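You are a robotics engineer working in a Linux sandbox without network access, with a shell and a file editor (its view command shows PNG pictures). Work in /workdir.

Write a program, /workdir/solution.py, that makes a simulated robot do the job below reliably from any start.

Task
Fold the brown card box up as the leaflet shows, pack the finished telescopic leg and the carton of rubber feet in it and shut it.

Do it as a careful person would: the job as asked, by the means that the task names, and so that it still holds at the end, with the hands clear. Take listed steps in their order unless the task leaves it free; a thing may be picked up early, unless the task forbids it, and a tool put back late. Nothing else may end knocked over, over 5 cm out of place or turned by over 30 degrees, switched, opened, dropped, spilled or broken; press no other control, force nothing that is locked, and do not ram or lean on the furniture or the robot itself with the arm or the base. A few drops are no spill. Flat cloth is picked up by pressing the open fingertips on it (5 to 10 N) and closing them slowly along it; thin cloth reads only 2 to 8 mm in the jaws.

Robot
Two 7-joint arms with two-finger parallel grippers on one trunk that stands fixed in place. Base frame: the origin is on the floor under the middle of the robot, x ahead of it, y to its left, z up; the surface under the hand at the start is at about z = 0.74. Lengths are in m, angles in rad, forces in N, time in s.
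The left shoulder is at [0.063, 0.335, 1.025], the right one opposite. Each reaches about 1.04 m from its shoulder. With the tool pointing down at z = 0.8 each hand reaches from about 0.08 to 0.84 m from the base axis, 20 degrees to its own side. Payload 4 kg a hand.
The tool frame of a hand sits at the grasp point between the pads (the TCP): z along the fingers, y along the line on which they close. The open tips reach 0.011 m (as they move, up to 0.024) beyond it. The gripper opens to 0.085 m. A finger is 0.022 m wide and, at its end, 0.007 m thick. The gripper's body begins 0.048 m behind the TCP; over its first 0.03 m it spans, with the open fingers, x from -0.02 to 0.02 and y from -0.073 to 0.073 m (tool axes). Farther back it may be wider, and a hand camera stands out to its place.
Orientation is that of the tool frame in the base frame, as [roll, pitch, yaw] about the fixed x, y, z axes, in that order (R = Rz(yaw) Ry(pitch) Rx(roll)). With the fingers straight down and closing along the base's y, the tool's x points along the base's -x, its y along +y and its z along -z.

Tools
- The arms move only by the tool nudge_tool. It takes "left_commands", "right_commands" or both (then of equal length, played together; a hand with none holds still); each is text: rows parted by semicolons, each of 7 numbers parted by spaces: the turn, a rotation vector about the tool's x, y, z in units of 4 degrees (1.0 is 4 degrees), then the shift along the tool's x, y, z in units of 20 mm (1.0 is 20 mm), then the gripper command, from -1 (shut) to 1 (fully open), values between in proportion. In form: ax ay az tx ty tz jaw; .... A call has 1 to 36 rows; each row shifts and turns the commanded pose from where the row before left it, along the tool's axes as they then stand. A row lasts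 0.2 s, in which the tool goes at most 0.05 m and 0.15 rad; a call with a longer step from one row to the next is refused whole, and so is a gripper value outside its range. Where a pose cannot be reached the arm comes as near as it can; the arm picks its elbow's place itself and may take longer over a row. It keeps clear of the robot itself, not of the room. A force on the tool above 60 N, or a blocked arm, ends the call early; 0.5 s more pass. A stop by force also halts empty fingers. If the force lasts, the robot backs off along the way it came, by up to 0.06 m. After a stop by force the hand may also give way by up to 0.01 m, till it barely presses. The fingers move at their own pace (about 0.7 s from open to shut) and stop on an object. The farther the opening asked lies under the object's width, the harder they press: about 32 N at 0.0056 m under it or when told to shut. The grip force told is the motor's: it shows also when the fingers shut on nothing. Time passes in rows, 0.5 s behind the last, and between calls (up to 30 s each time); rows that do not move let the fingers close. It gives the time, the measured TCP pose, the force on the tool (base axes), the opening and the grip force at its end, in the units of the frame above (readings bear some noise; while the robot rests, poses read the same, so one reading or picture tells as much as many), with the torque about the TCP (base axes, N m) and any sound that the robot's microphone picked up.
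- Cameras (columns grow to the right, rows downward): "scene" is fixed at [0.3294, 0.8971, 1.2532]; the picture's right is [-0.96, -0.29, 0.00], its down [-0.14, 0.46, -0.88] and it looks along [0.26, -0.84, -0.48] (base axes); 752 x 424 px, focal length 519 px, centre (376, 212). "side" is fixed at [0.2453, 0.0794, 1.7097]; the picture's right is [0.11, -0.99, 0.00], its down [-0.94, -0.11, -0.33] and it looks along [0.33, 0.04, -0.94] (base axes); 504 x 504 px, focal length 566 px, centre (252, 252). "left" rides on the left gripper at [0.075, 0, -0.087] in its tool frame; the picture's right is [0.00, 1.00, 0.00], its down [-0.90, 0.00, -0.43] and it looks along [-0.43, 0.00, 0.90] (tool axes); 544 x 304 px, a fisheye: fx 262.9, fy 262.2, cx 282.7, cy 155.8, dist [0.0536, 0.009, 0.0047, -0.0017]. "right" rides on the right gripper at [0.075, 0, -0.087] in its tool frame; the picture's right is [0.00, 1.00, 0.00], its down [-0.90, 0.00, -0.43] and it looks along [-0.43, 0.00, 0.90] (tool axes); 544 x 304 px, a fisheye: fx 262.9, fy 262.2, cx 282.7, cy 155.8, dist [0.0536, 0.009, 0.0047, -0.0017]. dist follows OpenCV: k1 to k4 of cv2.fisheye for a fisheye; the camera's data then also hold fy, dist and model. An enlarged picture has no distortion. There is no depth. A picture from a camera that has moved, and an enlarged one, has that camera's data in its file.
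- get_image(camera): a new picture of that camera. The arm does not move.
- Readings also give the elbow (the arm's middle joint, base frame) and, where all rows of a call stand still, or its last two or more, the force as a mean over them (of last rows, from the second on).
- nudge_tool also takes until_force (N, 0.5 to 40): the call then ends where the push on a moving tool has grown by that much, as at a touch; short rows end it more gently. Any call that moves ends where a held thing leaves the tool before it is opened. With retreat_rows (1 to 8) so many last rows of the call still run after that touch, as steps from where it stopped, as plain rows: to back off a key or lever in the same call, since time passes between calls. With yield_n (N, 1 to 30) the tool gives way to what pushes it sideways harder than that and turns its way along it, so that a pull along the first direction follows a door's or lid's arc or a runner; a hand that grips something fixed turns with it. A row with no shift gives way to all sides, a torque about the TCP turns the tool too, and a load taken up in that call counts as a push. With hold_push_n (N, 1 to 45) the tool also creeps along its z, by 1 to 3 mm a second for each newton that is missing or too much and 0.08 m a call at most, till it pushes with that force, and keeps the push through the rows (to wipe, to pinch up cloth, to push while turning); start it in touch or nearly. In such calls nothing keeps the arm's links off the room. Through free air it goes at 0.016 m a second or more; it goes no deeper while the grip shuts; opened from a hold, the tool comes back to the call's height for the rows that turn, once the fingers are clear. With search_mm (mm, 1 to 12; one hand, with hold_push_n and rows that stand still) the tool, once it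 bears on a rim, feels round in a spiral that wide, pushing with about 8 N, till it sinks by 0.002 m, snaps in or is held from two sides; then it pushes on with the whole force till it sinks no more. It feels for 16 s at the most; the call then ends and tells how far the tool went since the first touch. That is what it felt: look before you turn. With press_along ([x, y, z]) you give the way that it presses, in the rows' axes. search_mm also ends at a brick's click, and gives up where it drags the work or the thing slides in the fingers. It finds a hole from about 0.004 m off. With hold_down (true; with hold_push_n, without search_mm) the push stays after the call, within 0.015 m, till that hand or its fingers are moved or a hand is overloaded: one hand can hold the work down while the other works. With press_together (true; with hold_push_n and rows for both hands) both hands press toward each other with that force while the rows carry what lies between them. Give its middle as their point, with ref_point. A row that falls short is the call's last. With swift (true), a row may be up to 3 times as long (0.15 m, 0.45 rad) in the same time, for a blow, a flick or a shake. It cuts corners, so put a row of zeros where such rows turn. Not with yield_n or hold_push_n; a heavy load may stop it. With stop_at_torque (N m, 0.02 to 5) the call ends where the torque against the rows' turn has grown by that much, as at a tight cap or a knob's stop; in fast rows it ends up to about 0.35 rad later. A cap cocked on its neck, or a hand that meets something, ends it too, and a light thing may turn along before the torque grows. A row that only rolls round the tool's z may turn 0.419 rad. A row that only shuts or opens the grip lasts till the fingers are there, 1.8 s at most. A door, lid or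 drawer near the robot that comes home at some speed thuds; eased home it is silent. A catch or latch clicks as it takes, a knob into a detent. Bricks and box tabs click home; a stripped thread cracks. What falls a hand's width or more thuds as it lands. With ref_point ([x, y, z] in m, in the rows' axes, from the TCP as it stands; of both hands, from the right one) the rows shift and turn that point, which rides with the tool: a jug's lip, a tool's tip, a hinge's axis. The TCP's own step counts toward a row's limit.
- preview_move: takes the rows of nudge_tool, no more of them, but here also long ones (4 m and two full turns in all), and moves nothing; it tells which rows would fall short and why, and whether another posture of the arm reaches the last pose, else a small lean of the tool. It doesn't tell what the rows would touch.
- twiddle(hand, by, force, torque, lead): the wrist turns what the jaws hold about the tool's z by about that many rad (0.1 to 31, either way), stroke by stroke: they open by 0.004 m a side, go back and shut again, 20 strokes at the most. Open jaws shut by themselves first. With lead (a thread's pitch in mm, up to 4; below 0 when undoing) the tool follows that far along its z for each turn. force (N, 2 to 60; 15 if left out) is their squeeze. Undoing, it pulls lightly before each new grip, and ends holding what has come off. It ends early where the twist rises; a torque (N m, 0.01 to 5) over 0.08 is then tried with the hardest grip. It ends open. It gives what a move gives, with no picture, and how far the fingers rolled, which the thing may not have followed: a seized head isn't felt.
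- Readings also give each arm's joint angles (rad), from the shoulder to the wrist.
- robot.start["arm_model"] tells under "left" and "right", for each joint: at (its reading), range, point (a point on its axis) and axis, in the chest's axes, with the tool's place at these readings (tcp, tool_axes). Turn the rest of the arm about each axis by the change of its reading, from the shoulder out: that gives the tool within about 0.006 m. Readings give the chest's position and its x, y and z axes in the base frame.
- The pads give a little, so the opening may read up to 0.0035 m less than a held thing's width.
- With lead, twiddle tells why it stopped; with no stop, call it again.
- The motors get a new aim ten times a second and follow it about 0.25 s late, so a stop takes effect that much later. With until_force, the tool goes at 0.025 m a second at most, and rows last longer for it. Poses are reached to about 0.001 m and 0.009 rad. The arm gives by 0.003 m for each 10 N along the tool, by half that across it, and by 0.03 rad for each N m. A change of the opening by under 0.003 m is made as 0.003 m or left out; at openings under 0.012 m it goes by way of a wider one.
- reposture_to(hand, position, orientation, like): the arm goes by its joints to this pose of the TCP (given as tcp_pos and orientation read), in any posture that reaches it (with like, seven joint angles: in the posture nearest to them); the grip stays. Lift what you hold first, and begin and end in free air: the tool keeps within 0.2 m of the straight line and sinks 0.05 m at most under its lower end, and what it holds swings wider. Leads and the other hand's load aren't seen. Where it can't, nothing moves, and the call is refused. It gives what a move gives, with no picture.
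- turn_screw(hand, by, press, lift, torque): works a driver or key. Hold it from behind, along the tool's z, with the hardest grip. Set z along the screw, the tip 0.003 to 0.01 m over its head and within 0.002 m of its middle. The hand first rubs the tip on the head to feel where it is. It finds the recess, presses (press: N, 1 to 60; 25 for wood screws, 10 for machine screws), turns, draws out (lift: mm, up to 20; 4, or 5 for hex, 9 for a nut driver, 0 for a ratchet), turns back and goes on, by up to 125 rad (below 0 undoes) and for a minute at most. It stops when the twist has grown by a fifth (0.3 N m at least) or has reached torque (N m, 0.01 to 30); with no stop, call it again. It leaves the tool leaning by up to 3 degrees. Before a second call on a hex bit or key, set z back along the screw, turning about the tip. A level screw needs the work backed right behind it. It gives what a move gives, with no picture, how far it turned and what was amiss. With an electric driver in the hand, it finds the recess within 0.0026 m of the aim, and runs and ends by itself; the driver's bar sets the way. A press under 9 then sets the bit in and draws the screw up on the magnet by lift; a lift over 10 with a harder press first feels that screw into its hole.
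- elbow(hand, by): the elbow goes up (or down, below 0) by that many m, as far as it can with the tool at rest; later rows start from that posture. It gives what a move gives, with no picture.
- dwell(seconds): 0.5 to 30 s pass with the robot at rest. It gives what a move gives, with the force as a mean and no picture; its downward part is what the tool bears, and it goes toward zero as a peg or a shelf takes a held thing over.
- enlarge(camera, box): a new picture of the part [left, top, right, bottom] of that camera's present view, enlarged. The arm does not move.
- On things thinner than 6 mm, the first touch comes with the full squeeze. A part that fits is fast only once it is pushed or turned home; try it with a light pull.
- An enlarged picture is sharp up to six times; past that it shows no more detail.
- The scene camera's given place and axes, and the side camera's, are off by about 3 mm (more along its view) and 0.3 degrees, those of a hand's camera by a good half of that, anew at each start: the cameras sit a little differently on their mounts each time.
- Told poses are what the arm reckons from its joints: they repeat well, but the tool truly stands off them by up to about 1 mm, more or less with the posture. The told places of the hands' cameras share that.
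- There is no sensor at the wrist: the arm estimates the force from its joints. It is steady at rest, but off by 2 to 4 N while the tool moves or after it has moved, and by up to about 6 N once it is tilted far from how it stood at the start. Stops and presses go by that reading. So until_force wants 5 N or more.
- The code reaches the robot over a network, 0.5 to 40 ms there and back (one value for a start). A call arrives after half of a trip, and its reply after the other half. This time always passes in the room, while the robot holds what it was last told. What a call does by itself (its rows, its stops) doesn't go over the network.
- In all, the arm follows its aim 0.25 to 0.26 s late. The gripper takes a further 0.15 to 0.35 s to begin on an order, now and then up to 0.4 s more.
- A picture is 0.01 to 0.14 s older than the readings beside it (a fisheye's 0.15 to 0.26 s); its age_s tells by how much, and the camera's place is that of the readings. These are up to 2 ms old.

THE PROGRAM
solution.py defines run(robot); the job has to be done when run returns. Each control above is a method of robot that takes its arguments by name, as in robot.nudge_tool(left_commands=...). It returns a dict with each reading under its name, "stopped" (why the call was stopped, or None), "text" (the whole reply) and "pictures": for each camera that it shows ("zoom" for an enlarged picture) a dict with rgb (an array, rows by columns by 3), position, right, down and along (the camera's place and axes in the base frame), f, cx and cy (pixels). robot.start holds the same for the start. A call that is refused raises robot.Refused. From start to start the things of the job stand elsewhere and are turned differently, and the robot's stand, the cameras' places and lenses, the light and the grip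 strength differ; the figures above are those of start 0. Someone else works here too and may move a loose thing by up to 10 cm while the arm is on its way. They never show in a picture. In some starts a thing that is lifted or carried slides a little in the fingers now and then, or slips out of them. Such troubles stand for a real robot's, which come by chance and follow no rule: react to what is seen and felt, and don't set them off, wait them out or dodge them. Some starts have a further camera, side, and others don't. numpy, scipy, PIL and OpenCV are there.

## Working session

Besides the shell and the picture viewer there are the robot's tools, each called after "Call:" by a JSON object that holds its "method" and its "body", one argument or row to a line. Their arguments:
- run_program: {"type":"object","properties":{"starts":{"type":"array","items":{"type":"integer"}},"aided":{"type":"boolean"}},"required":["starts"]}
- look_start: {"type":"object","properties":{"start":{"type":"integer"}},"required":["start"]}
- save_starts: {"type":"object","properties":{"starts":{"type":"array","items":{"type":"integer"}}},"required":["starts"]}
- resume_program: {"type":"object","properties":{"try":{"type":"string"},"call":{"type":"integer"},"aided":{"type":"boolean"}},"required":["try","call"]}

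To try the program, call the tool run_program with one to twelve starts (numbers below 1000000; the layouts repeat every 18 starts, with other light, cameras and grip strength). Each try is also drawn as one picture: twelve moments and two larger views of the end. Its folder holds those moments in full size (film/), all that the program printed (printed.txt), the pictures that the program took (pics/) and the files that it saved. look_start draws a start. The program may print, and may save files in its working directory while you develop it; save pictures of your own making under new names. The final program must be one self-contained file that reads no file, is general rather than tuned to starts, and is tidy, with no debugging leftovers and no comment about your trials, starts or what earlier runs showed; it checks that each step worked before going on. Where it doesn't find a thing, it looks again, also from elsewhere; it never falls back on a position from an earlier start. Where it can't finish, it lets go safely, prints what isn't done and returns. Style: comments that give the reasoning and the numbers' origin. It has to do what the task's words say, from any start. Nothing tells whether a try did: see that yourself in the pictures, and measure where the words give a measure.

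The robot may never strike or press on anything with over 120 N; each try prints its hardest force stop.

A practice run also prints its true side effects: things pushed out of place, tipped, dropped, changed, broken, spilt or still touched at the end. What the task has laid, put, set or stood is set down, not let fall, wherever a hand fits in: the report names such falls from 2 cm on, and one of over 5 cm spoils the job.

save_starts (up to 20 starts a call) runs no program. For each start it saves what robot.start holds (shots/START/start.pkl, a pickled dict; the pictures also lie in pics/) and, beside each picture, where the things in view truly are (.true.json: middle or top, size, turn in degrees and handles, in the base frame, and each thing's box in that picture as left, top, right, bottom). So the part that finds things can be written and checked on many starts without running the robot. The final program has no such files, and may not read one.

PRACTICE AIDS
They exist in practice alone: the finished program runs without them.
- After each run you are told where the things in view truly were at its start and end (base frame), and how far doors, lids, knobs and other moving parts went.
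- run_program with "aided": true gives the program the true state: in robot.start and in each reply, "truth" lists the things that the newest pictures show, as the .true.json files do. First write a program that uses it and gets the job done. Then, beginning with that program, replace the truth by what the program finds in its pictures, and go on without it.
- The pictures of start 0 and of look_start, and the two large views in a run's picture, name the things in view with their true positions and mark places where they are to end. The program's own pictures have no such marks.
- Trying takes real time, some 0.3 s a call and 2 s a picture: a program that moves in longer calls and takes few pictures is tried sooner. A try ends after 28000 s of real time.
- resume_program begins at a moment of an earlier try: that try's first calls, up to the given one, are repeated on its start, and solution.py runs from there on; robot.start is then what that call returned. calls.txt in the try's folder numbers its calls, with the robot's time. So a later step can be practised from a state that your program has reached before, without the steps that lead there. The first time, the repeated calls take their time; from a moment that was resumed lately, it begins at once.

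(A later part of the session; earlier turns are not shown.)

View /workdir/v1.png

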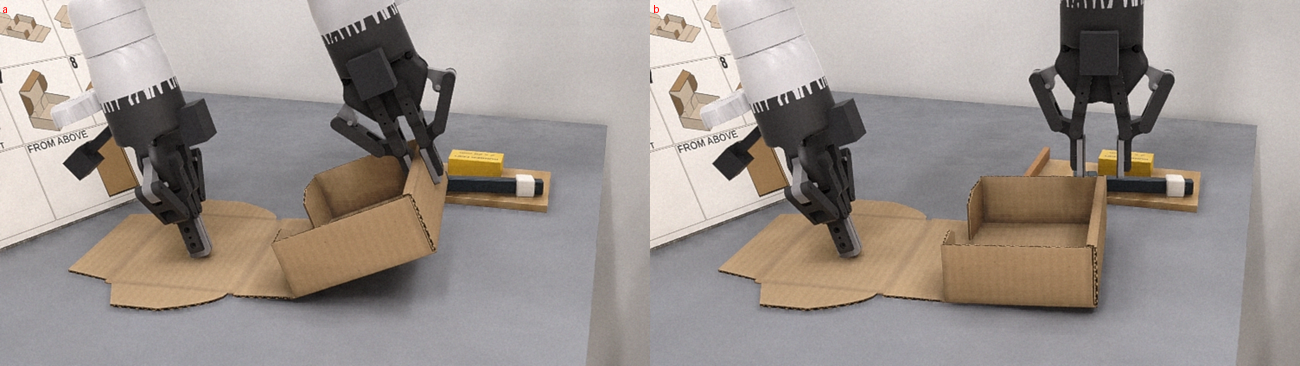

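```bash
cd /workdir; ls; echo ------; cat dev.py; echo ------; cat steps.py
```

```text
__pycache__
dev.py
last.sh
m_scene0.png
m_scene1.png
m_side0.png
m_side1.png
mos.py
pics
rect.py
runs
shots
solution.py
start0
steps.py
v1.png
v2.png
------
import numpy as np, time
from scipy.spatial.transform import Rotation as Rot, Slerp
from PIL import Image
np.set_printoptions(precision=4,suppress=True,linewidth=200)
H=('left','right')
import builtins
def print(*a,**k):
    with open('log.txt','a') as f: builtins.print(*a,file=f,**k)
def rz(a): return Rot.from_euler('z',a,degrees=True).as_matrix()
def rax(ax,a): return Rot.from_rotvec(np.radians(a)*np.array(ax,float)/np.linalg.norm(ax)).as_matrix()
def unit(v): v=np.array(v,float); return v/np.linalg.norm(v)
def tool(z,x):
    z=unit(z); x=np.array(x,float); x=unit(x-z*(x@z)); return np.stack([x,np.cross(z,x),z],1)
def tip(w):  # reach of the tips beyond the TCP
    return np.interp(w,[0,0.02,0.04,0.06,0.085],[0.024,0.0238,0.022,0.0186,0.011])
class Rig:
    def __init__(s,robot):
        s.r=robot; s.truth={}; s.jaw={}; s.take(robot.start); s.cmd={}
        for h in H:
            s.cmd[h]=s.pose(h); s.jaw[h]=round(float(np.clip(s.last[h+'_gripper_width']/0.085*2-1,-1,1)),2)
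            if s.jaw[h]<-0.9: s.jaw[h]=-1
    def take(s,r):
        if 'clock' in r: s.last=r
        t=r.get('truth')
        if t:
            if isinstance(t,dict): t=t.get('things',t)
            s.fresh=set()
            for k in t: n=k['name'].replace('brown card box ',''); s.truth[n]=k; s.fresh.add(n)
        return r
    def pose(s,h): return np.array(s.last[h+'_tcp_pos']),Rot.from_euler('xyz',s.last[h+'_orientation']).as_matrix()
    def F(s,h): return np.array(s.last[h+'_contact_force'])
    def go(s,left=None,right=None,v=0.15,w=0.6,pad=0,**kw):
        """each: list of (p,R,jaw); equal lengths"""
        way={h:x for h,x in (('left',left),('right',right)) if x is not None}
        way={h:(x if isinstance(x,list) else [x]) for h,x in way.items()}
        cur={h:s.cmd[h] for h in way}; seq={h:[] for h in way}; jaw=dict(s.jaw)
        for i in range(len(next(iter(way.values())))):
            n=1; tg={}
            for h in way:
                p,R,*j=way[h][i]; p=cur[h][0] if p is None else np.array(p,float); R=cur[h][1] if R is None else R
                if j and j[0] is not None: jaw[h]=j[0]
                rv=Rot.from_matrix(cur[h][1].T@R).as_rotvec(); tg[h]=(p,R,rv)
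                n=max(n,int(np.ceil(np.linalg.norm(p-cur[h][0])/(v*0.2)-1e-6)),int(np.ceil(np.linalg.norm(rv)/(w*0.2)-1e-6)))
            for h in way:
                p,R,rv=tg[h]
                for k in range(1,n+1): seq[h].append((cur[h][0]+(p-cur[h][0])*k/n,cur[h][1]@Rot.from_rotvec(rv*k/n).as_matrix(),jaw[h]))
                cur[h]=(p,R)
        for h in way: seq[h]+= [seq[h][-1]]*pad
        N=len(next(iter(seq.values())))
        for a in range(0,N,36):
            args={}
            for h in way:
                p0,R0=s.base(h); rows=[]
                for p,R,j in seq[h][a:a+36]:
                    rows.append(' '.join('%.4f'%x for x in [*(Rot.from_matrix(R0.T@R).as_rotvec()/np.radians(4)),*(R0.T@(p-p0)/0.02),j])); p0,R0=p,R
                args[h+'_commands']='; '.join(rows); s.cmd[h]=(p0,R0); s.jaw[h]=j
            t=time.time(); r=s.take(s.r.nudge_tool(**args,**kw)); s.dt=time.time()-t
            ex=[l for l in r['text'].split('\n') if not l.startswith(('clock','left_','right_','chest','left joints','right joints','stopped'))]
            if ex: print('  TEXT',' | '.join(ex)[:400])
            if r['stopped'] or 'hold_push_n' in kw:
                for h in H: s.cmd[h]=s.pose(h)
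            if r['stopped']: print('  STOP',r['stopped'][11:60]); break
        return r
    def base(s,h): return s.cmd[h]
    def box(s):
        b=s.truth['brown card box']; return np.array([*b['centre'][:2],0.74]),rz(b['yaw']+90)
    def look(s,cam='side'): return s.take(s.r.get_image(camera=cam))
    def show(s,tag=''):
        b=s.truth.get('brown card box')
        ab=lambda n:''.join(w[0] for w in n.split())
        f=lambda v:' '.join('%.1f'%x for x in v)
        o,B=s.frame if hasattr(s,'frame') else s.box()
        print(tag,*['%s(%s)F(%s)'%(h[0].upper(),f(B.T@(s.pose(h)[0]+s.pose(h)[1][:,2]*tip(s.last[h+'_gripper_width'])-o)*1000),' '.join('%.0f'%x for x in B.T@s.F(h))) for h in H],
          'box',*(B.T@(np.array(b['centre'])-o)*1000).round().astype(int),int(b['yaw']+90),b['tilt'],' '.join('%s=%.1f'%(ab(n),t['now']) for n,t in sorted(s.truth.items()) if 'now' in t and n in s.fresh and abs(t['now'])>0.5 and not any(k in n for k in getattr(s,'mute',()))))
    def zoom(s,cam,P,size,name):
        from rect import proj
        c=s.r.start['pictures'].get(cam) or s.look(cam)['pictures'][cam]
        q=proj(c,np.array(P)); d=c['f']*size/2/np.linalg.norm(np.array(P)-c['position']); h,w=c['rgb'].shape[:2]
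        dx=d*w/h
        r=s.take(s.r.enlarge(camera=cam,box=[int(max(0,q[0]-dx)),int(max(0,q[1]-d)),int(min(w,q[0]+dx)),int(min(h,q[1]+d))]))
        Image.fromarray(r['pictures']['zoom']['rgb']).save(name+'.png')

class Arm:
    def __init__(s,m,chest,axes):
        A=np.array(axes).T
        s.at=np.array(m['at']); s.lim=np.array(m['range']); s.pt=np.array(m['point'])@A.T+chest; s.ax=np.array(m['axis'])@A.T
        s.ax/=np.linalg.norm(s.ax,axis=1)[:,None]
        s.tcp=A@np.array(m['tcp'])+chest; s.R=Rot.from_matrix(A@np.array(m['tool_axes']).T).as_matrix()
    def fk(s,q):
        Rs=Rot.from_rotvec(s.ax*(np.array(q)-s.at)[:,None]).as_matrix()
        R=np.eye(3); t=np.zeros(3); P=[];A=[]
        for i in range(7):
            P.append(R@s.pt[i]+t); A.append(R@s.ax[i]); t=t+R@(s.pt[i]-Rs[i]@s.pt[i]); R=R@Rs[i]
        return R@s.tcp+t,R@s.R,np.array(P),np.array(A)
    def ik(s,p,R,q0,wt=np.array([.3,.3,1,.3,.6,.3,.05]),it=80):
        q=np.array(q0,float)
        for k in range(it):
            p1,R1,P,A=s.fk(q)
            e=np.r_[p-p1,0.3*Rot.from_matrix(R@R1.T).as_rotvec()]
            J=np.vstack([np.cross(A,p1-P).T,0.3*A.T]); Ji=J.T@np.linalg.inv(J@J.T+1e-5*np.eye(6))
            mid=s.lim.mean(1); half=(s.lim[:,1]-s.lim[:,0])/2; x=(q-mid)/half
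            gr=-(wt*x+2*x**7)*0.3*(k<it-8)
            d=Ji@e+gr-Ji@(J@gr); q=np.clip(q+d*min(1,0.4/np.abs(d).max()),s.lim[:,0],s.lim[:,1])
        return q,np.linalg.norm(e)
    def best(s,p,R):
        out=[]
        az=np.arctan2(*(p-0.31*R[:,2]-s.pt[1])[[1,0]])*s.ax[0][2]
        for j7 in (-2,0,2):
            q,e=s.ik(p,R,[az,0.5,0,1.5,0,1.2,j7],it=50)
            x=(q-s.lim.mean(1))/((s.lim[:,1]-s.lim[:,0])/2)
            out.append((e*1000+np.abs(x).max()+0.3*abs(x[2]),tuple(q)))
        return np.array(min(out)[1]),min(out)[0]
def arms():
    import pickle
    st=pickle.load(open('/workdir/shots/0/start.pkl','rb'))
    return {h:Arm(st['arm_model'][h],np.array(st['chest position']),st['chest axes']) for h in H}
ARM=arms()
def repose(s,h,p,R,q=None):
    if q is None: q,c=ARM[h].best(p,R)
    r=s.take(s.r.reposture_to(hand=h,position=[float(x) for x in p],orientation=[float(x) for x in Rot.from_matrix(R).as_euler('xyz')],like=[float(x) for x in q]))
    s.cmd[h]=(np.array(p),R)
    print('  repose',h,q.round(2),np.array(r[h+'_joint angles']).round(2),r['stopped'],((s.pose(h)[0]-p)*1000).round(1))
Rig.repose=repose
------
from dev import *
HAND={1:'left',-1:'right'}
PIV={'left side':(0,96.5),'right side':(0,-96.5),'back wall':(66.5,0),'front wall':(-66.5,0)}
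class Job(Rig):
    def see(s,pic=False):
        if pic: s.look()
        b=s.truth['brown card box']; a=np.radians(b['yaw']+90); c=np.array(b['centre'][:2])
        m=[(PIV[n],s.truth[n]['pivot'][:2]) for n in PIV if n in s.fresh]+[((0,0),c)]
        if len(m)>=4:
            A=np.array([x[0] for x in m])/1000; Q=np.array([x[1] for x in m]); am,qm=A.mean(0),Q.mean(0); A=A-am; Q=Q-qm
            a=np.arctan2((A[:,0]*Q[:,1]-A[:,1]*Q[:,0]).sum(),(A*Q).sum()); c=qm-rz(np.degrees(a))[:2,:2]@am
        s.frame=(np.array([*c,0.74]),rz(np.degrees(a))); s.U,s.V,s.Z=s.frame[1].T
    def ang(s,n): return s.truth[n]['now']
    def W(s,u,v,z): return s.frame[0]+s.frame[1]@np.array([u,v,z])/1000
    def T(s,p,R,gap=0):
        """tip-centre pose in box frame (mm) -> TCP pose"""
        R=s.frame[1]@R; return (s.W(*p)-R[:,2]*tip(gap/1000),R,gap/42.5-1)
    def tipat(s,h):
        p,R=s.pose(h); return s.frame[1].T@(p+R[:,2]*tip(s.last[h+'_gripper_width'])-s.frame[0])*1000
    def mv(s,h,way,**k): return s.go(**{h:way},**k)
    def rel(s,h,d,**k): return s.mv(h,(s.cmd[h][0]+s.frame[1]@np.array(d)/1000,None),**k)
    def wait(s,t): s.take(s.r.dwell(seconds=t))
    def hold(s,h,u,v,R,n=25):
        s.mv(h,[s.T((u,v,90),R),s.T((u,v,14),R)])
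        s.mv(h,s.T((u,v,-5),R),until_force=8,v=0.015)
        s.mv(h,(None,None),pad=4,hold_push_n=n,hold_down=True,press_along=list(s.cmd[h][1].T@[0,0,-1.]))
    def up(s,h,z=110):
        p=s.tipat(h); s.rel(h,(0,0,max(0,z-p[2])))
X,Y,Z=np.eye(3)
def holdR(sg): return tool(rax(X,-20*sg)@-Z,sg*Y)
def c(a): return np.cos(np.radians(a))
def sn(a): return np.sin(np.radians(a))
def pry(g,h,R,hinge,out,L,a0,angles,press=7,half=11):
    """closed finger beside the edge; returns path function"""
    hinge=np.array(hinge,float); out=np.array(out,float)
    arc=lambda a,r,off=0:hinge+out*(r*c(a)+off*sn(a))+Z*(r*sn(a)-off*c(a))
    p=hinge+out*(L+half+7); p[2]=0
    z=g.tipat(h)[2]
    g.mv(h,[g.T(p+Z*max(z,25),R),g.T(p+Z*7,R)])
    g.mv(h,g.T(p-Z*6,R),until_force=6,v=0.01)
    g.rel(h,(0,0,0.3)); g.rel(h,-out*20,until_force=5,v=0.01); g.show('edge')
    d=g.tipat(h)-arc(a0,L,1.5)
    P=lambda a:g.T(arc(a,L-press,1.5)+d,R)
    g.mv(h,P(a0),v=0.02)
    g.mv(h,[P(a) for a in angles],v=0.025); g.show('pry')
    return arc
def side(g,sg):
    h=HAND[sg]; R=tool(-Z,sg*Y); name=h+' side'; L=53.5
    out=np.array([0,sg*11,0])
    g.mv(h,g.T((0,sg*168,80),R))
    pry(g,h,R,(0,sg*96.5,1.5),sg*Y,L,0,(4,8,12,16,20,24,28),press=8); g.rel(h,(0,sg*12,3)); g.show('set')
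    arc=pry(g,h,R,(0,sg*96.5,1.5),sg*Y,L,5,range(10,61,5),press=6)
    g.mv(h,[g.T(arc(a,r,1.5)+out,R) for a,r in ((70,44),(80,42),(90,42),(100,42),(110,42),(120,42),(130,42),(140,42),(147,42),(154,42))],v=0.05); g.wait(6); g.show('fold')
    g.mv(h,[g.T(arc(a,38,1.5)+out,R) for a in (140,120,100,80,70)],v=0.08); g.show('free')
    g.up(h)
def ear(g,sg,e,phi=150):
    h=HAND[sg]; R=tool(-Z,X); G=62; z=18; r=45
    def P(a,gap):
        a_=np.radians(a); cu=r*np.cos(a_)+1.5*np.sin(a_); cv=-r*np.sin(a_)+1.5*np.cos(a_)
        back=10*np.clip((100-a)/20,0,1)
        return g.T((e*(63.5+cu+11),sg*(96.5+cv+back+gap/2),z),R,gap)
    p0=P(-42,G); g.mv(h,[(p0[0]+[0,0,0.075],*p0[1:]),p0])
    g.mv(h,[P(a,G) for a in range(-30,91,10)],v=0.08); g.show('ear90')
    g.mv(h,[P(a,G) for a in range(100,121,10)],v=0.08); g.show('ear120')
    gap=lambda a:r*np.sin(np.radians(a))+3
    g.mv(h,[P(a,gap(a)) for a in np.linspace(125,phi,4)],v=0.04); g.wait(5); g.show('ear150')
    g.mv(h,[P(120,G)],v=0.05,pad=3)
    g.mv(h,[P(a,G) for a in range(110,60,-10)],v=0.08); g.up(h,80); g.show('free')
def edgepry(g,h,R,hinge,rad,push,r,a0,angles,press):
    """hinge: point at the end of the crease; rad: flat direction of panel; push: toward the card"""
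    p=np.array(hinge,float)+rad*r*c(a0)-push*18; p[2]=0
    g.mv(h,[g.T(p+Z*max(g.tipat(h)[2],25),R),g.T(p+Z*7,R)])
    g.mv(h,g.T(p-Z*6,R),until_force=6,v=0.01)
    g.rel(h,(0,0,0.3)); g.rel(h,push*20,until_force=5,v=0.01); g.show('edge')
    p0=g.tipat(h)+push*press
    P=lambda a:g.T(p0+rad*r*(c(a)-c(a0))+Z*r*(sn(a)-sn(a0)),R)
    g.mv(h,P(a0),v=0.02)
    g.mv(h,[P(a) for a in angles],v=0.025); g.show('pry')
    return P
def rollpose(g,th,rho,r,tau,gap,v=0):
    d=lambda a:np.array([-c(a),0,sn(a)])
    a=th+rho; p=np.array([-66.5,v,1.5])+53.2*d(th)+6.3*d(th+rho/2)+r*d(a)+1.5*d(a-90)
    y=np.array([c(tau),0,sn(tau)]); k=np.clip((190-a-tau)/20,0,1)
    return g.T(p-y*(gap/2+7*k),rax(Y,-tau)@tool(-Z,-Y),gap)

def front(g):
    R=tool(-Z,-Y); h='right'
    g.mv('right',[g.T((0,-30,90),holdR(-1)),g.T((-111,-116,110),R)])
    HR=tool(rax(Y,20)@-Z,X)
    g.hold('left',-44,10,HR,40); g.see(1)
    P=edgepry(g,h,R,(-66.5,-98,0),-X,Y,47,0,(5,10,15,20,25,30),12); g.wait(2)
    g.mv(h,[P(a) for a in (20,10)],v=0.04); g.rel(h,-Y*19,v=0.04); g.show('set'); g.see()
    P=edgepry(g,h,R,(-66.5,-98,0),-X,Y,44,6,range(10,81,5),11)
    g.wait(4)
    g.mv(h,[P(a) for a in (70,60,50,45)],v=0.04); g.rel(h,-Y*19,v=0.04); g.show('set')
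    g.up('left',30); g.mv('left',[g.T((42,0,30),HR),g.T((42,0,14),HR)])
    g.mv('left',g.T((42,0,-5),HR),until_force=8,v=0.015)
    g.mv('left',(None,None),pad=4,hold_push_n=30,hold_down=True,press_along=list(g.cmd['left'][1].T@[0,0,-1.]))
    g.see(1)
```

```bash
cd /workdir; ls runs; echo; cat runs/025_start8/solution.py; echo -----; cat runs/026_start8/solution.py; echo -----; cat runs/027_start8/solution.py; cat last.sh mos.py rect.py
```

```text
002_start5
003_start3
004_start3
005_start3
006_start8
007_start8
008_start8
009_start8
010_start8
011_start8
012_start8
013_start8
014_start8
015_start8
016_start8
017_start8
018_start8
019_start8
020_start8
021_start8
022_start8
023_start8
024_start8
025_start8
026_start8
027_start8

import sys; sys.path.insert(0,'/workdir')
from steps import *
def run(robot):
    g=Job(robot); g.see()
    g.repose('left',*g.T((0,168,180),tool(-Z,Y))[:2]); g.repose('right',*g.T((0,-60,180),holdR(-1))[:2])
    g.hold('right',0,-45,holdR(-1)); g.see(); side(g,1)
    g.mv('right',[g.T((0,-45,90),holdR(-1)),g.T((0,-168,90),tool(-Z,-Y))])
    g.hold('left',0,45,holdR(1)); g.see(1); side(g,-1)
    for e in (-1,1): g.see(); ear(g,-1,e)
    g.mv('left',[g.T((0,45,90),holdR(1)),g.T((0,150,100),tool(-Z,X))])
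    g.hold('right',0,-30,holdR(-1))
    for e in (-1,1): g.see(); ear(g,1,e)
    front(g); g.mute=('back',)
    R=tool(-Z,-Y); h='right'
    g.mv(h,[g.T((-100,-120,130),R,45),g.T((-215,0,130),R,45),g.T((-215,0,56),R,45)]); g.show('start')
    g.mv(h,[rollpose(g,*x) for x in [(25,0,38,0,45),(40,0,38,0,45),(50,0,40,5,45),(60,0,42,10,45),(70,0,42,15,45),(80,0,42,20,45),(90,0,42,20,45)]],v=0.05)
    for th,rho,r,tau,gap in [(91,15,43,20,50),(91,30,43,20,55),(91,45,43,20,55),(91,60,43,20,55),(90,75,43,20,55),(89,85,43,20,55),(88,95,43,15,55),(88,105,42,10,52),(90,120,41,5,46),(90,135,40,0,38),(90,150,40,0,29),(90,160,40,0,23),(90,170,40,0,16),(90,180,40,0,9),(90,180,40,0,3)]:
        r=g.mv(h,rollpose(g,th,rho,r,tau,gap),v=0.05); g.show('%d %d w%.1f G%.0f'%(th,rho,g.last['right_gripper_width']*1000,g.last['right_grasp_force']))
        if rho in (75,105,135,160) or gap==3: g.zoom('scene',g.W(-50,0,50),0.2,'a%03d'%rho)
    g.mv(h,(None,None,-0.3),pad=3); g.up(h,100); g.show('free'); g.zoom('scene',g.W(-50,0,50),0.2,'b')
-----
import sys; sys.path.insert(0,'/workdir')
from steps import *
def run(robot):
    g=Job(robot); g.see(1); g.mute=('back',)
    R=tool(-Z,-Y); h='right'
    def st(t): g.show('%s w%.1f G%.0f'%(t,g.last['right_gripper_width']*1000,g.last['right_grasp_force']))
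    st('at')
    for u,z,gap in [(-51,17,34),(-52,13,31),(-54,10,27),(-56,9,22),(-58,9,17),(-60,9,12),(-63,9,6),(-63,9,0)]:
        r=g.mv(h,g.T((u,0,z),R,gap),v=0.05,pad=2); st('gap%d'%gap)
    g.wait(2); st('wait')
    g.zoom('scene',g.W(-50,0,50),0.2,'a')
    for dz in (2,2,2):
        g.rel(h,(0,0,dz)); st('up')
    g.mv(h,(None,None,-0.3),pad=3); g.up(h,100); g.show('free'); g.zoom('scene',g.W(-50,0,50),0.2,'b')
-----
import sys; sys.path.insert(0,'/workdir')
from steps import *
def run(robot):
    g=Job(robot); g.see(1); g.mute=('ear','side')
    R=tool(-Z,-Y); h='right'
    def st(t): g.show('%s w%.1f G%.0f'%(t,g.last['right_gripper_width']*1000,g.last['right_grasp_force']))
    g.mv(h,g.T((-62,0,80),R),pad=4); g.mv(h,g.T((-62,0,62),R))
    r=g.mv(h,g.T((-62,0,50),R),until_force=6,v=0.01); st('touch')
    for i in range(4): r=g.rel(h,(0,0,-3),v=0.02); st('press')
    print(r['text'], r.keys())
    g.up(h,80); st('free')
    HR=tool(rax(Y,20)@-Z,X)
    g.up('left',100); g.hold('left',175,20,HR,30); g.see()
    g.mv(h,g.T((-63,-20,80),R,35),pad=3); g.mv(h,g.T((-63,-20,25),R,35)); g.mv(h,g.T((-63,-20,25),R,0),pad=5); st('pinch')
    H0=np.array([66.5,0,1.5])
    P=lambda a,gap=0:g.T(H0+rax(Y,a)@(np.array([-63,-20,25])-H0),rax(Y,a)@R,gap)
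    for a in (5,10,15,20,25,30,35,40,45):
        g.mv(h,P(a),v=0.06); st('a%d'%a)
    g.zoom('scene',g.W(50,0,80),0.35,'a')
    g.wait(3)
    g.mv(h,[P(a) for a in (35,22)],v=0.06); g.mv(h,P(22,30),pad=4); st('open')
    g.mv(h,(g.cmd[h][0]-g.cmd[h][1][:,2]*0.06,None)); st('free')
    g.zoom('scene',g.W(50,0,80),0.35,'b')
#!/bin/bash
d=$(ls -d /workdir/runs/* | tail -1); echo $d; cat $d/log.txt | grep -v 'STOP.*changed' | cut -c1-${1:-220}
import sys,glob,os
from PIL import Image, ImageDraw
a=sys.argv[1:]; cols=int(a[0]); w=int(a[1]); d=sorted(glob.glob('/workdir/runs/*'))[-1]
fs=[]
for n in a[2:]: fs+=sorted(glob.glob(n if '/' in n and os.path.exists(n.split('/')[0]) and not n.startswith('pics') else d+'/'+n+'.png'))
ims=[Image.open(f).convert('RGB') for f in fs]; ims=[i.resize((w,int(w*i.height/i.width)),Image.LANCZOS) for i in ims]; h=max(i.height for i in ims)
M=Image.new('RGB',(cols*w,h*((len(ims)+cols-1)//cols)))
for k,i in enumerate(ims): ImageDraw.Draw(i).text((3,3),os.path.basename(fs[k])[:-4],fill=(255,0,0)); M.paste(i,(k%cols*w,k//cols*h))
M.save('/workdir/v1.png')
import numpy as np, cv2, json
from PIL import Image
def load(p):
    c=json.load(open(p+'.json')); c['rgb']=np.array(Image.open(p+'.png').convert('RGB')); return c
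def proj(c,P):
    d=P-np.array(c['position']); x=d@np.array(c['right']); y=d@np.array(c['down']); z=d@np.array(c['along'])
    if c.get('model')=='fisheye':
        r=np.hypot(x,y); th=np.arctan2(r,z); k=c['dist']; t2=th*th
        s=th*(1+t2*(k[0]+t2*(k[1]+t2*(k[2]+t2*k[3]))))/np.maximum(r,1e-9)
        return np.stack([c['cx']+c['f']*x*s,c['cy']+c['fy']*y*s],-1)
    return np.stack([c['cx']+c['f']*x/z,c['cy']+c['f']*y/z],-1)
if __name__=='__main__':
    c=load('runs/002_start5/pics/005_zoom')
    S=3000
    u=np.arange(-0.2,0.31,1/S); v=np.arange(0.17,-0.17,-1/S)
    U,V=np.meshgrid(u,v); a=np.radians(-0.3)
    P=np.stack([0.401+U*np.cos(a)-V*np.sin(a),0.141+U*np.sin(a)+V*np.cos(a),0*U+0.743],-1)
    m=(proj(c,P)-0.5).astype(np.float32)
    im=cv2.remap(c['rgb'],m[...,0],m[...,1],cv2.INTER_CUBIC)
    im=np.clip(im*1.4,0,255).astype(np.uint8)
    for x in np.arange(-0.2,0.31,0.02):
        X=int(round((x+0.2)*S)); im[:,X]=im[:,X]*0.7; cv2.putText(im,'%d'%round(x*1000),(X+2,12),0,0.4,(0,0,255))
    for y in np.arange(-0.16,0.17,0.02):
        Y=int(round((0.17-y)*S)); im[Y]=im[Y]*0.7; cv2.putText(im,'%d'%round(y*1000),(2,Y-2),0,0.4,(0,0,255))
    Image.fromarray(im).save('v1.png')
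```

```bash
cd /workdir; tail -40 runs/027_start8/calls.txt | cut -c1-160; ./last.sh; ls start0/pics; cat shots/0/pics/000_scene.true.json | head -150
```

```text
136 267.6 s dwell
137 267.6 s get_image
138 267.6 s enlarge
139 268.6 s nudge_tool
140 269.3 s nudge_tool
141 270.0 s nudge_tool
142 272.6 s nudge_tool
143 273.9 s nudge_tool
144 273.9 s get_image
145 274.0 s get_image
146 275.5 s nudge_tool
147 276.2 s nudge_tool
148 278.0 s nudge_tool
149 278.7 s nudge_tool
150 279.4 s nudge_tool
151 280.2 s nudge_tool
152 280.9 s nudge_tool
153 281.6 s nudge_tool
154 282.9 s nudge_tool
155 285.1 s nudge_tool
156 286.4 s nudge_tool
157 287.9 s nudge_tool
158 289.2 s nudge_tool
159 290.3 s nudge_tool
160 292.0 s nudge_tool
161 292.9 s nudge_tool
162 293.9 s nudge_tool
163 294.8 s nudge_tool
164 295.7 s nudge_tool
165 298.9 s nudge_tool
166 299.7 s nudge_tool
167 300.4 s nudge_tool
168 301.1 s nudge_tool
169 301.9 s nudge_tool
170 301.9 s enlarge
171 305.7 s dwell
172 307.4 s nudge_tool
173 308.9 s nudge_tool
174 310.6 s nudge_tool
175 310.6 s enlarge
/workdir/runs/027_start8
  TEXT heard: click, click
touch w0.0 G17 L(40.8 -0.1 6.1)F(-5 3 30) R(-61.9 0.3 56.8)F(1 0 1) box 0 0 1 8 0 fw=89.5 iw=98.6 wt=80.6
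press w0.0 G16 L(40.8 -0.1 6.1)F(-4 3 30) R(-62.0 0.3 56.6)F(1 -0 4) box 0 0 1 8 0 fw=89.6 iw=98.6 wt=80.6
press w0.0 G13 L(40.8 -0.2 6.1)F(-4 3 29) R(-61.5 0.3 56.4)F(-1 -2 9) box 0 0 1 8 0 fw=90.0 iw=98.4 wt=80.7
press w0.0 G12 L(40.9 -0.2 6.1)F(-4 3 29) R(-60.5 0.4 56.1)F(-2 -3 14) box 0 0 1 8 0 fw=90.5 iw=97.9 wt=81.3
press w0.0 G12 L(40.9 -0.2 6.1)F(-4 3 29) R(-60.4 0.5 55.7)F(-2 -4 18) box 0 0 1 8 0 fw=90.5 iw=94.3 wt=84.9
clock: 280.9
left_tcp_pos: [0.5211, 0.1622, 0.7687]
left_orientation: [3.137, 0.344, 0.143]
left_contact_force: [-4.7, 2.7, 29.0]
left_still pressing with: 30
left_torque: [-0.1, -0.06, 0.23]
left_gripper_width: 0.0
left_grasp_force: 11.8
left_joint angles: [0.148, 0.983, -0.216, 1.307, 0.033, 1.175, -0.459]
left_elbow: [0.406, 0.2839, 1.259]
right_tcp_pos: [0.4128, 0.1473, 0.8197]
right_orientation: [3.141, 0.002, -1.43]
right_contact_force: [-1.5, -4.3, 17.6]
right_torque: [-0.23, 0.06, 0.13]
right_gripper_width: 0.0
right_grasp_force: 11.8
right_joint angles: [1.026, 0.885, 0.192, 1.239, -0.175, 1.033, -2.244]
right_elbow: [0.2339, -0.0539, 1.2911]
right joints allow a turn about the tool's z of: [1.222, -6.109]
chest position: [-0.0007, -0.0004, 1.0248]
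chest axes: [[1.0, 0.0, 0.0009], [0.0, 1.0, 0.0003], [-0.0009, -0.0003, 1.0]] dict_keys(['stopped', 'text', 'clock', 'left_tcp_pos', 'left_orientation', 'left_contact_force', 'left_still pressing with', 'left_torque', 'l
free w0.0 G16 L(40.9 -0.2 6.1)F(-4 3 30) R(-61.6 0.0 68.7)F(1 -0 -1) box 0 0 1 8 0 fw=89.5 iw=94.0 wt=85.2
pinch w9.7 G21 L(173.3 22.3 6.1)F(-10 4 29) R(-63.1 -20.5 25.0)F(0 -0 -0) box 1 0 2 8 0 fw=89.6 iw=95.0 llw=1.3 wt=85.5
a5 w9.7 G22 L(173.3 22.3 5.8)F(-9 4 29) R(-60.4 -20.5 36.2)F(-1 -2 -2) box 1 0 8 8 5 bw=3.3 fw=89.9 iw=95.0 llw=1.3 l=1.2 wt=85.5
a10 w9.7 G22 L(173.5 22.3 5.8)F(-9 3 29) R(-57.4 -20.5 46.7)F(-1 -2 -0) box 2 0 14 8 9 bw=6.0 fw=90.3 iw=95.0 llw=1.3 l=2.7 wt=85.5
a15 w9.7 G22 L(173.5 22.3 5.8)F(-9 4 29) R(-53.3 -20.2 57.8)F(0 -3 -1) box 3 -1 20 8 14 bw=10.0 fw=90.4 iw=95.0 llw=1.3 l=3.6 wt=85.5
a20 w9.7 G22 L(173.6 22.3 5.8)F(-9 4 29) R(-47.9 -20.4 69.0)F(-3 -4 0) box 5 0 27 8 19 bw=14.4 fw=90.4 iw=95.0 llw=1.3 l=4.2 wt=85.5
a25 w9.7 G22 L(173.6 22.1 5.8)F(-9 4 29) R(-42.1 -20.1 78.8)F(-3 -3 2) box 7 0 32 8 23 bw=19.1 fw=90.5 iw=95.0 llw=1.3 l=4.3 wt=85.5
  TEXT right hand out of reach, approached as far as the arm can: row 1 (row 1: the arm would meet the other arm; short by 0.006 m and 0.035 rad)
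a30 w9.7 G22 L(173.6 22.1 5.8)F(-9 3 29) R(-41.8 -20.1 78.8)F(-2 -2 2) box 7 0 32 8 24 bw=19.6 fw=90.4 iw=95.0 llw=1.3 l=4.0 wt=85.4
  TEXT right hand out of reach, approached as far as the arm can: row 1 (row 1: the arm would meet the other arm; short by 0.006 m and 0.052 rad)
a35 w9.7 G22 L(173.6 22.1 5.8)F(-9 3 29) R(-41.7 -20.1 78.9)F(-2 -2 2) box 7 0 32 8 24 bw=19.8 fw=90.5 iw=95.0 llw=1.3 l=3.9 wt=85.5
  TEXT right hand out of reach, approached as far as the arm can: row 1 (row 1: the arm would meet the other arm; short by 0.006 m and 0.052 rad)
a40 w9.7 G22 L(173.7 22.1 5.8)F(-8 3 29) R(-41.7 -20.1 78.5)F(-2 -2 2) box 7 0 31 8 24 bw=20.1 fw=90.5 iw=95.0 llw=1.3 l=3.6 wt=85.5
  TEXT right hand out of reach, approached as far as the arm can: row 1 (row 1: the arm would meet the other arm; short by 0.006 m and 0.052 rad)
a45 w9.7 G22 L(173.7 22.1 5.8)F(-9 3 29) R(-41.7 -20.1 78.3)F(-2 -1 1) box 7 0 31 8 24 bw=20.3 fw=90.4 iw=95.0 llw=1.3 l=3.4 wt=85.5
open w29.5 G0 L(174.2 22.0 5.8)F(-9 1 28) R(-61.7 -19.8 29.6)F(0 -1 0) box 2 1 6 8 4 bw=3.5 fw=89.5 iw=94.1 llw=1.3 wt=85.1
free w29.5 G0 L(174.3 22.0 5.8)F(-8 1 29) R(-60.6 -20.1 88.7)F(0 -0 -1) box 2 1 6 8 4 bw=3.5 fw=89.5 iw=94.1 llw=1.3 rlw=1.1 wt=85.1
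000_left.json
000_left.png
000_right.json
000_right.png
000_scene.json
000_scene.png
000_side.json
000_side.png
{"time_s": 0.0, "things": [{"name": "brown card box", "centre": [0.522, 0.211, 0.741], "size": [0.193, 0.133, 0.003], "yaw": -55.0, "tilt": 0, "foot_top_z": [0.74, 0.743], "box": [335, 241, 449, 323]}, {"name": "finished telescopic leg", "centre": [0.57, -0.09, 0.76], "size": [0.163, 0.024, 0.022], "yaw": -58.0, "tilt": 0, "foot_top_z": [0.749, 0.771], "box": [391, 171, 420, 208]}, {"name": "brown card box inside", "top": [0.523, 0.212, 0.743], "size": [0.166, 0.096], "yaw": -55.0}, {"name": "carton of rubber feet", "centre": [0.516, -0.119, 0.76], "size": [0.064, 0.04, 0.023], "yaw": -58.0, "tilt": 0, "foot_top_z": [0.749, 0.772], "box": [419, 174, 446, 198]}, {"name": "order board", "centre": [0.546, -0.112, 0.752], "size": [0.13, 0.2, 0.025], "yaw": -148.0, "tilt": 0, "foot_top_z": [0.74, 0.765], "box": [377, 163, 463, 219]}, {"name": "brown card box left back ear", "centre": [0.526, 0.365, 0.741], "handles": [[0.551, 0.369, 0.741]], "moves": "turns", "axis": [0.58, -0.82, 0.0], "pivot": [0.502, 0.348, 0.741], "now": 0.0, "shut_open": [90.0, 0.0], "box": [330, 322, 380, 352]}, {"name": "brown card box left side", "centre": [0.45, 0.311, 0.741], "moves": "turns", "axis": [0.82, 0.58, 0.0], "pivot": [0.466, 0.29, 0.741], "now": -0.0, "shut_open": [90.0, 0.0], "box": [369, 304, 463, 346]}, {"name": "brown card box left lid wing", "centre": [0.608, 0.408, 0.741], "handles": [[0.608, 0.43, 0.741]], "moves": "turns", "axis": [0.82, 0.58, 0.0], "pivot": [0.617, 0.39, 0.741], "now": 0.0, "shut_open": [90.0, 0.0], "box": [250, 328, 327, 366]}, {"name": "brown card box back wall", "centre": [0.598, 0.265, 0.741], "moves": "turns", "axis": [0.58, -0.82, 0.0], "pivot":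 [0.576, 0.249, 0.741], "now": -0.0, "shut_open": [90.0, 0.0], "box": [305, 254, 367, 330]}, {"name": "brown card box right front ear", "centre": [0.517, 0.057, 0.741], "handles": [[0.496, 0.047, 0.741]], "moves": "turns", "axis": [-0.58, 0.82, 0.0], "pivot": [0.541, 0.073, 0.741], "now": -0.0, "shut_open": [90.0, 0.0], "box": [394, 225, 432, 241]}, {"name": "brown card box lid", "centre": [0.67, 0.315, 0.741], "moves": "turns", "axis": [0.58, -0.82, 0.0], "pivot": [0.619, 0.28, 0.741], "now": -0.0, "shut_open": [90.0, 0.0], "box": [234, 260, 331, 347]}, {"name": "brown card box left front ear", "centre": [0.375, 0.258, 0.741], "handles": [[0.363, 0.236, 0.741]], "moves": "turns", "axis": [-0.58, 0.82, 0.0], "pivot": [0.399, 0.275, 0.741], "now": -0.0, "shut_open": [90.0, 0.0], "box": [448, 298, 495, 326]}, {"name": "brown card box front wall", "centre": [0.445, 0.157, 0.741], "moves": "turns", "axis": [-0.58, 0.82, 0.0], "pivot": [0.467, 0.172, 0.741], "now": -0.0, "shut_open": [90.0, 0.0], "box": [405, 236, 480, 305]}, {"name": "brown card box right side", "centre": [0.593, 0.11, 0.741], "moves": "turns", "axis": [-0.82, -0.58, 0.0], "pivot": [0.577, 0.132, 0.741], "now": -0.0, "shut_open": [90.0, 0.0], "box": [330, 228, 403, 253]}, {"name": "brown card box lid flap", "centre": [0.738, 0.363, 0.741], "handles": [[0.75, 0.372, 0.741]], "moves": "turns", "axis": [0.58, -0.82, 0.0], "pivot": [0.72, 0.351, 0.741], "now": 0.0, "shut_open": [90.0, 0.0], "box": [207, 274, 245, 346]}, {"name": "brown card box wall top", "centre": [0.421, 0.14, 0.741], "moves": "turns", "axis": [-0.58, 0.82, 0.0], "pivot": [0.424, 0.142, 0.741], "now": -0.0, "shut_open": [90.0, 0.0], "box": [432, 237, 482, 297]}]}
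```

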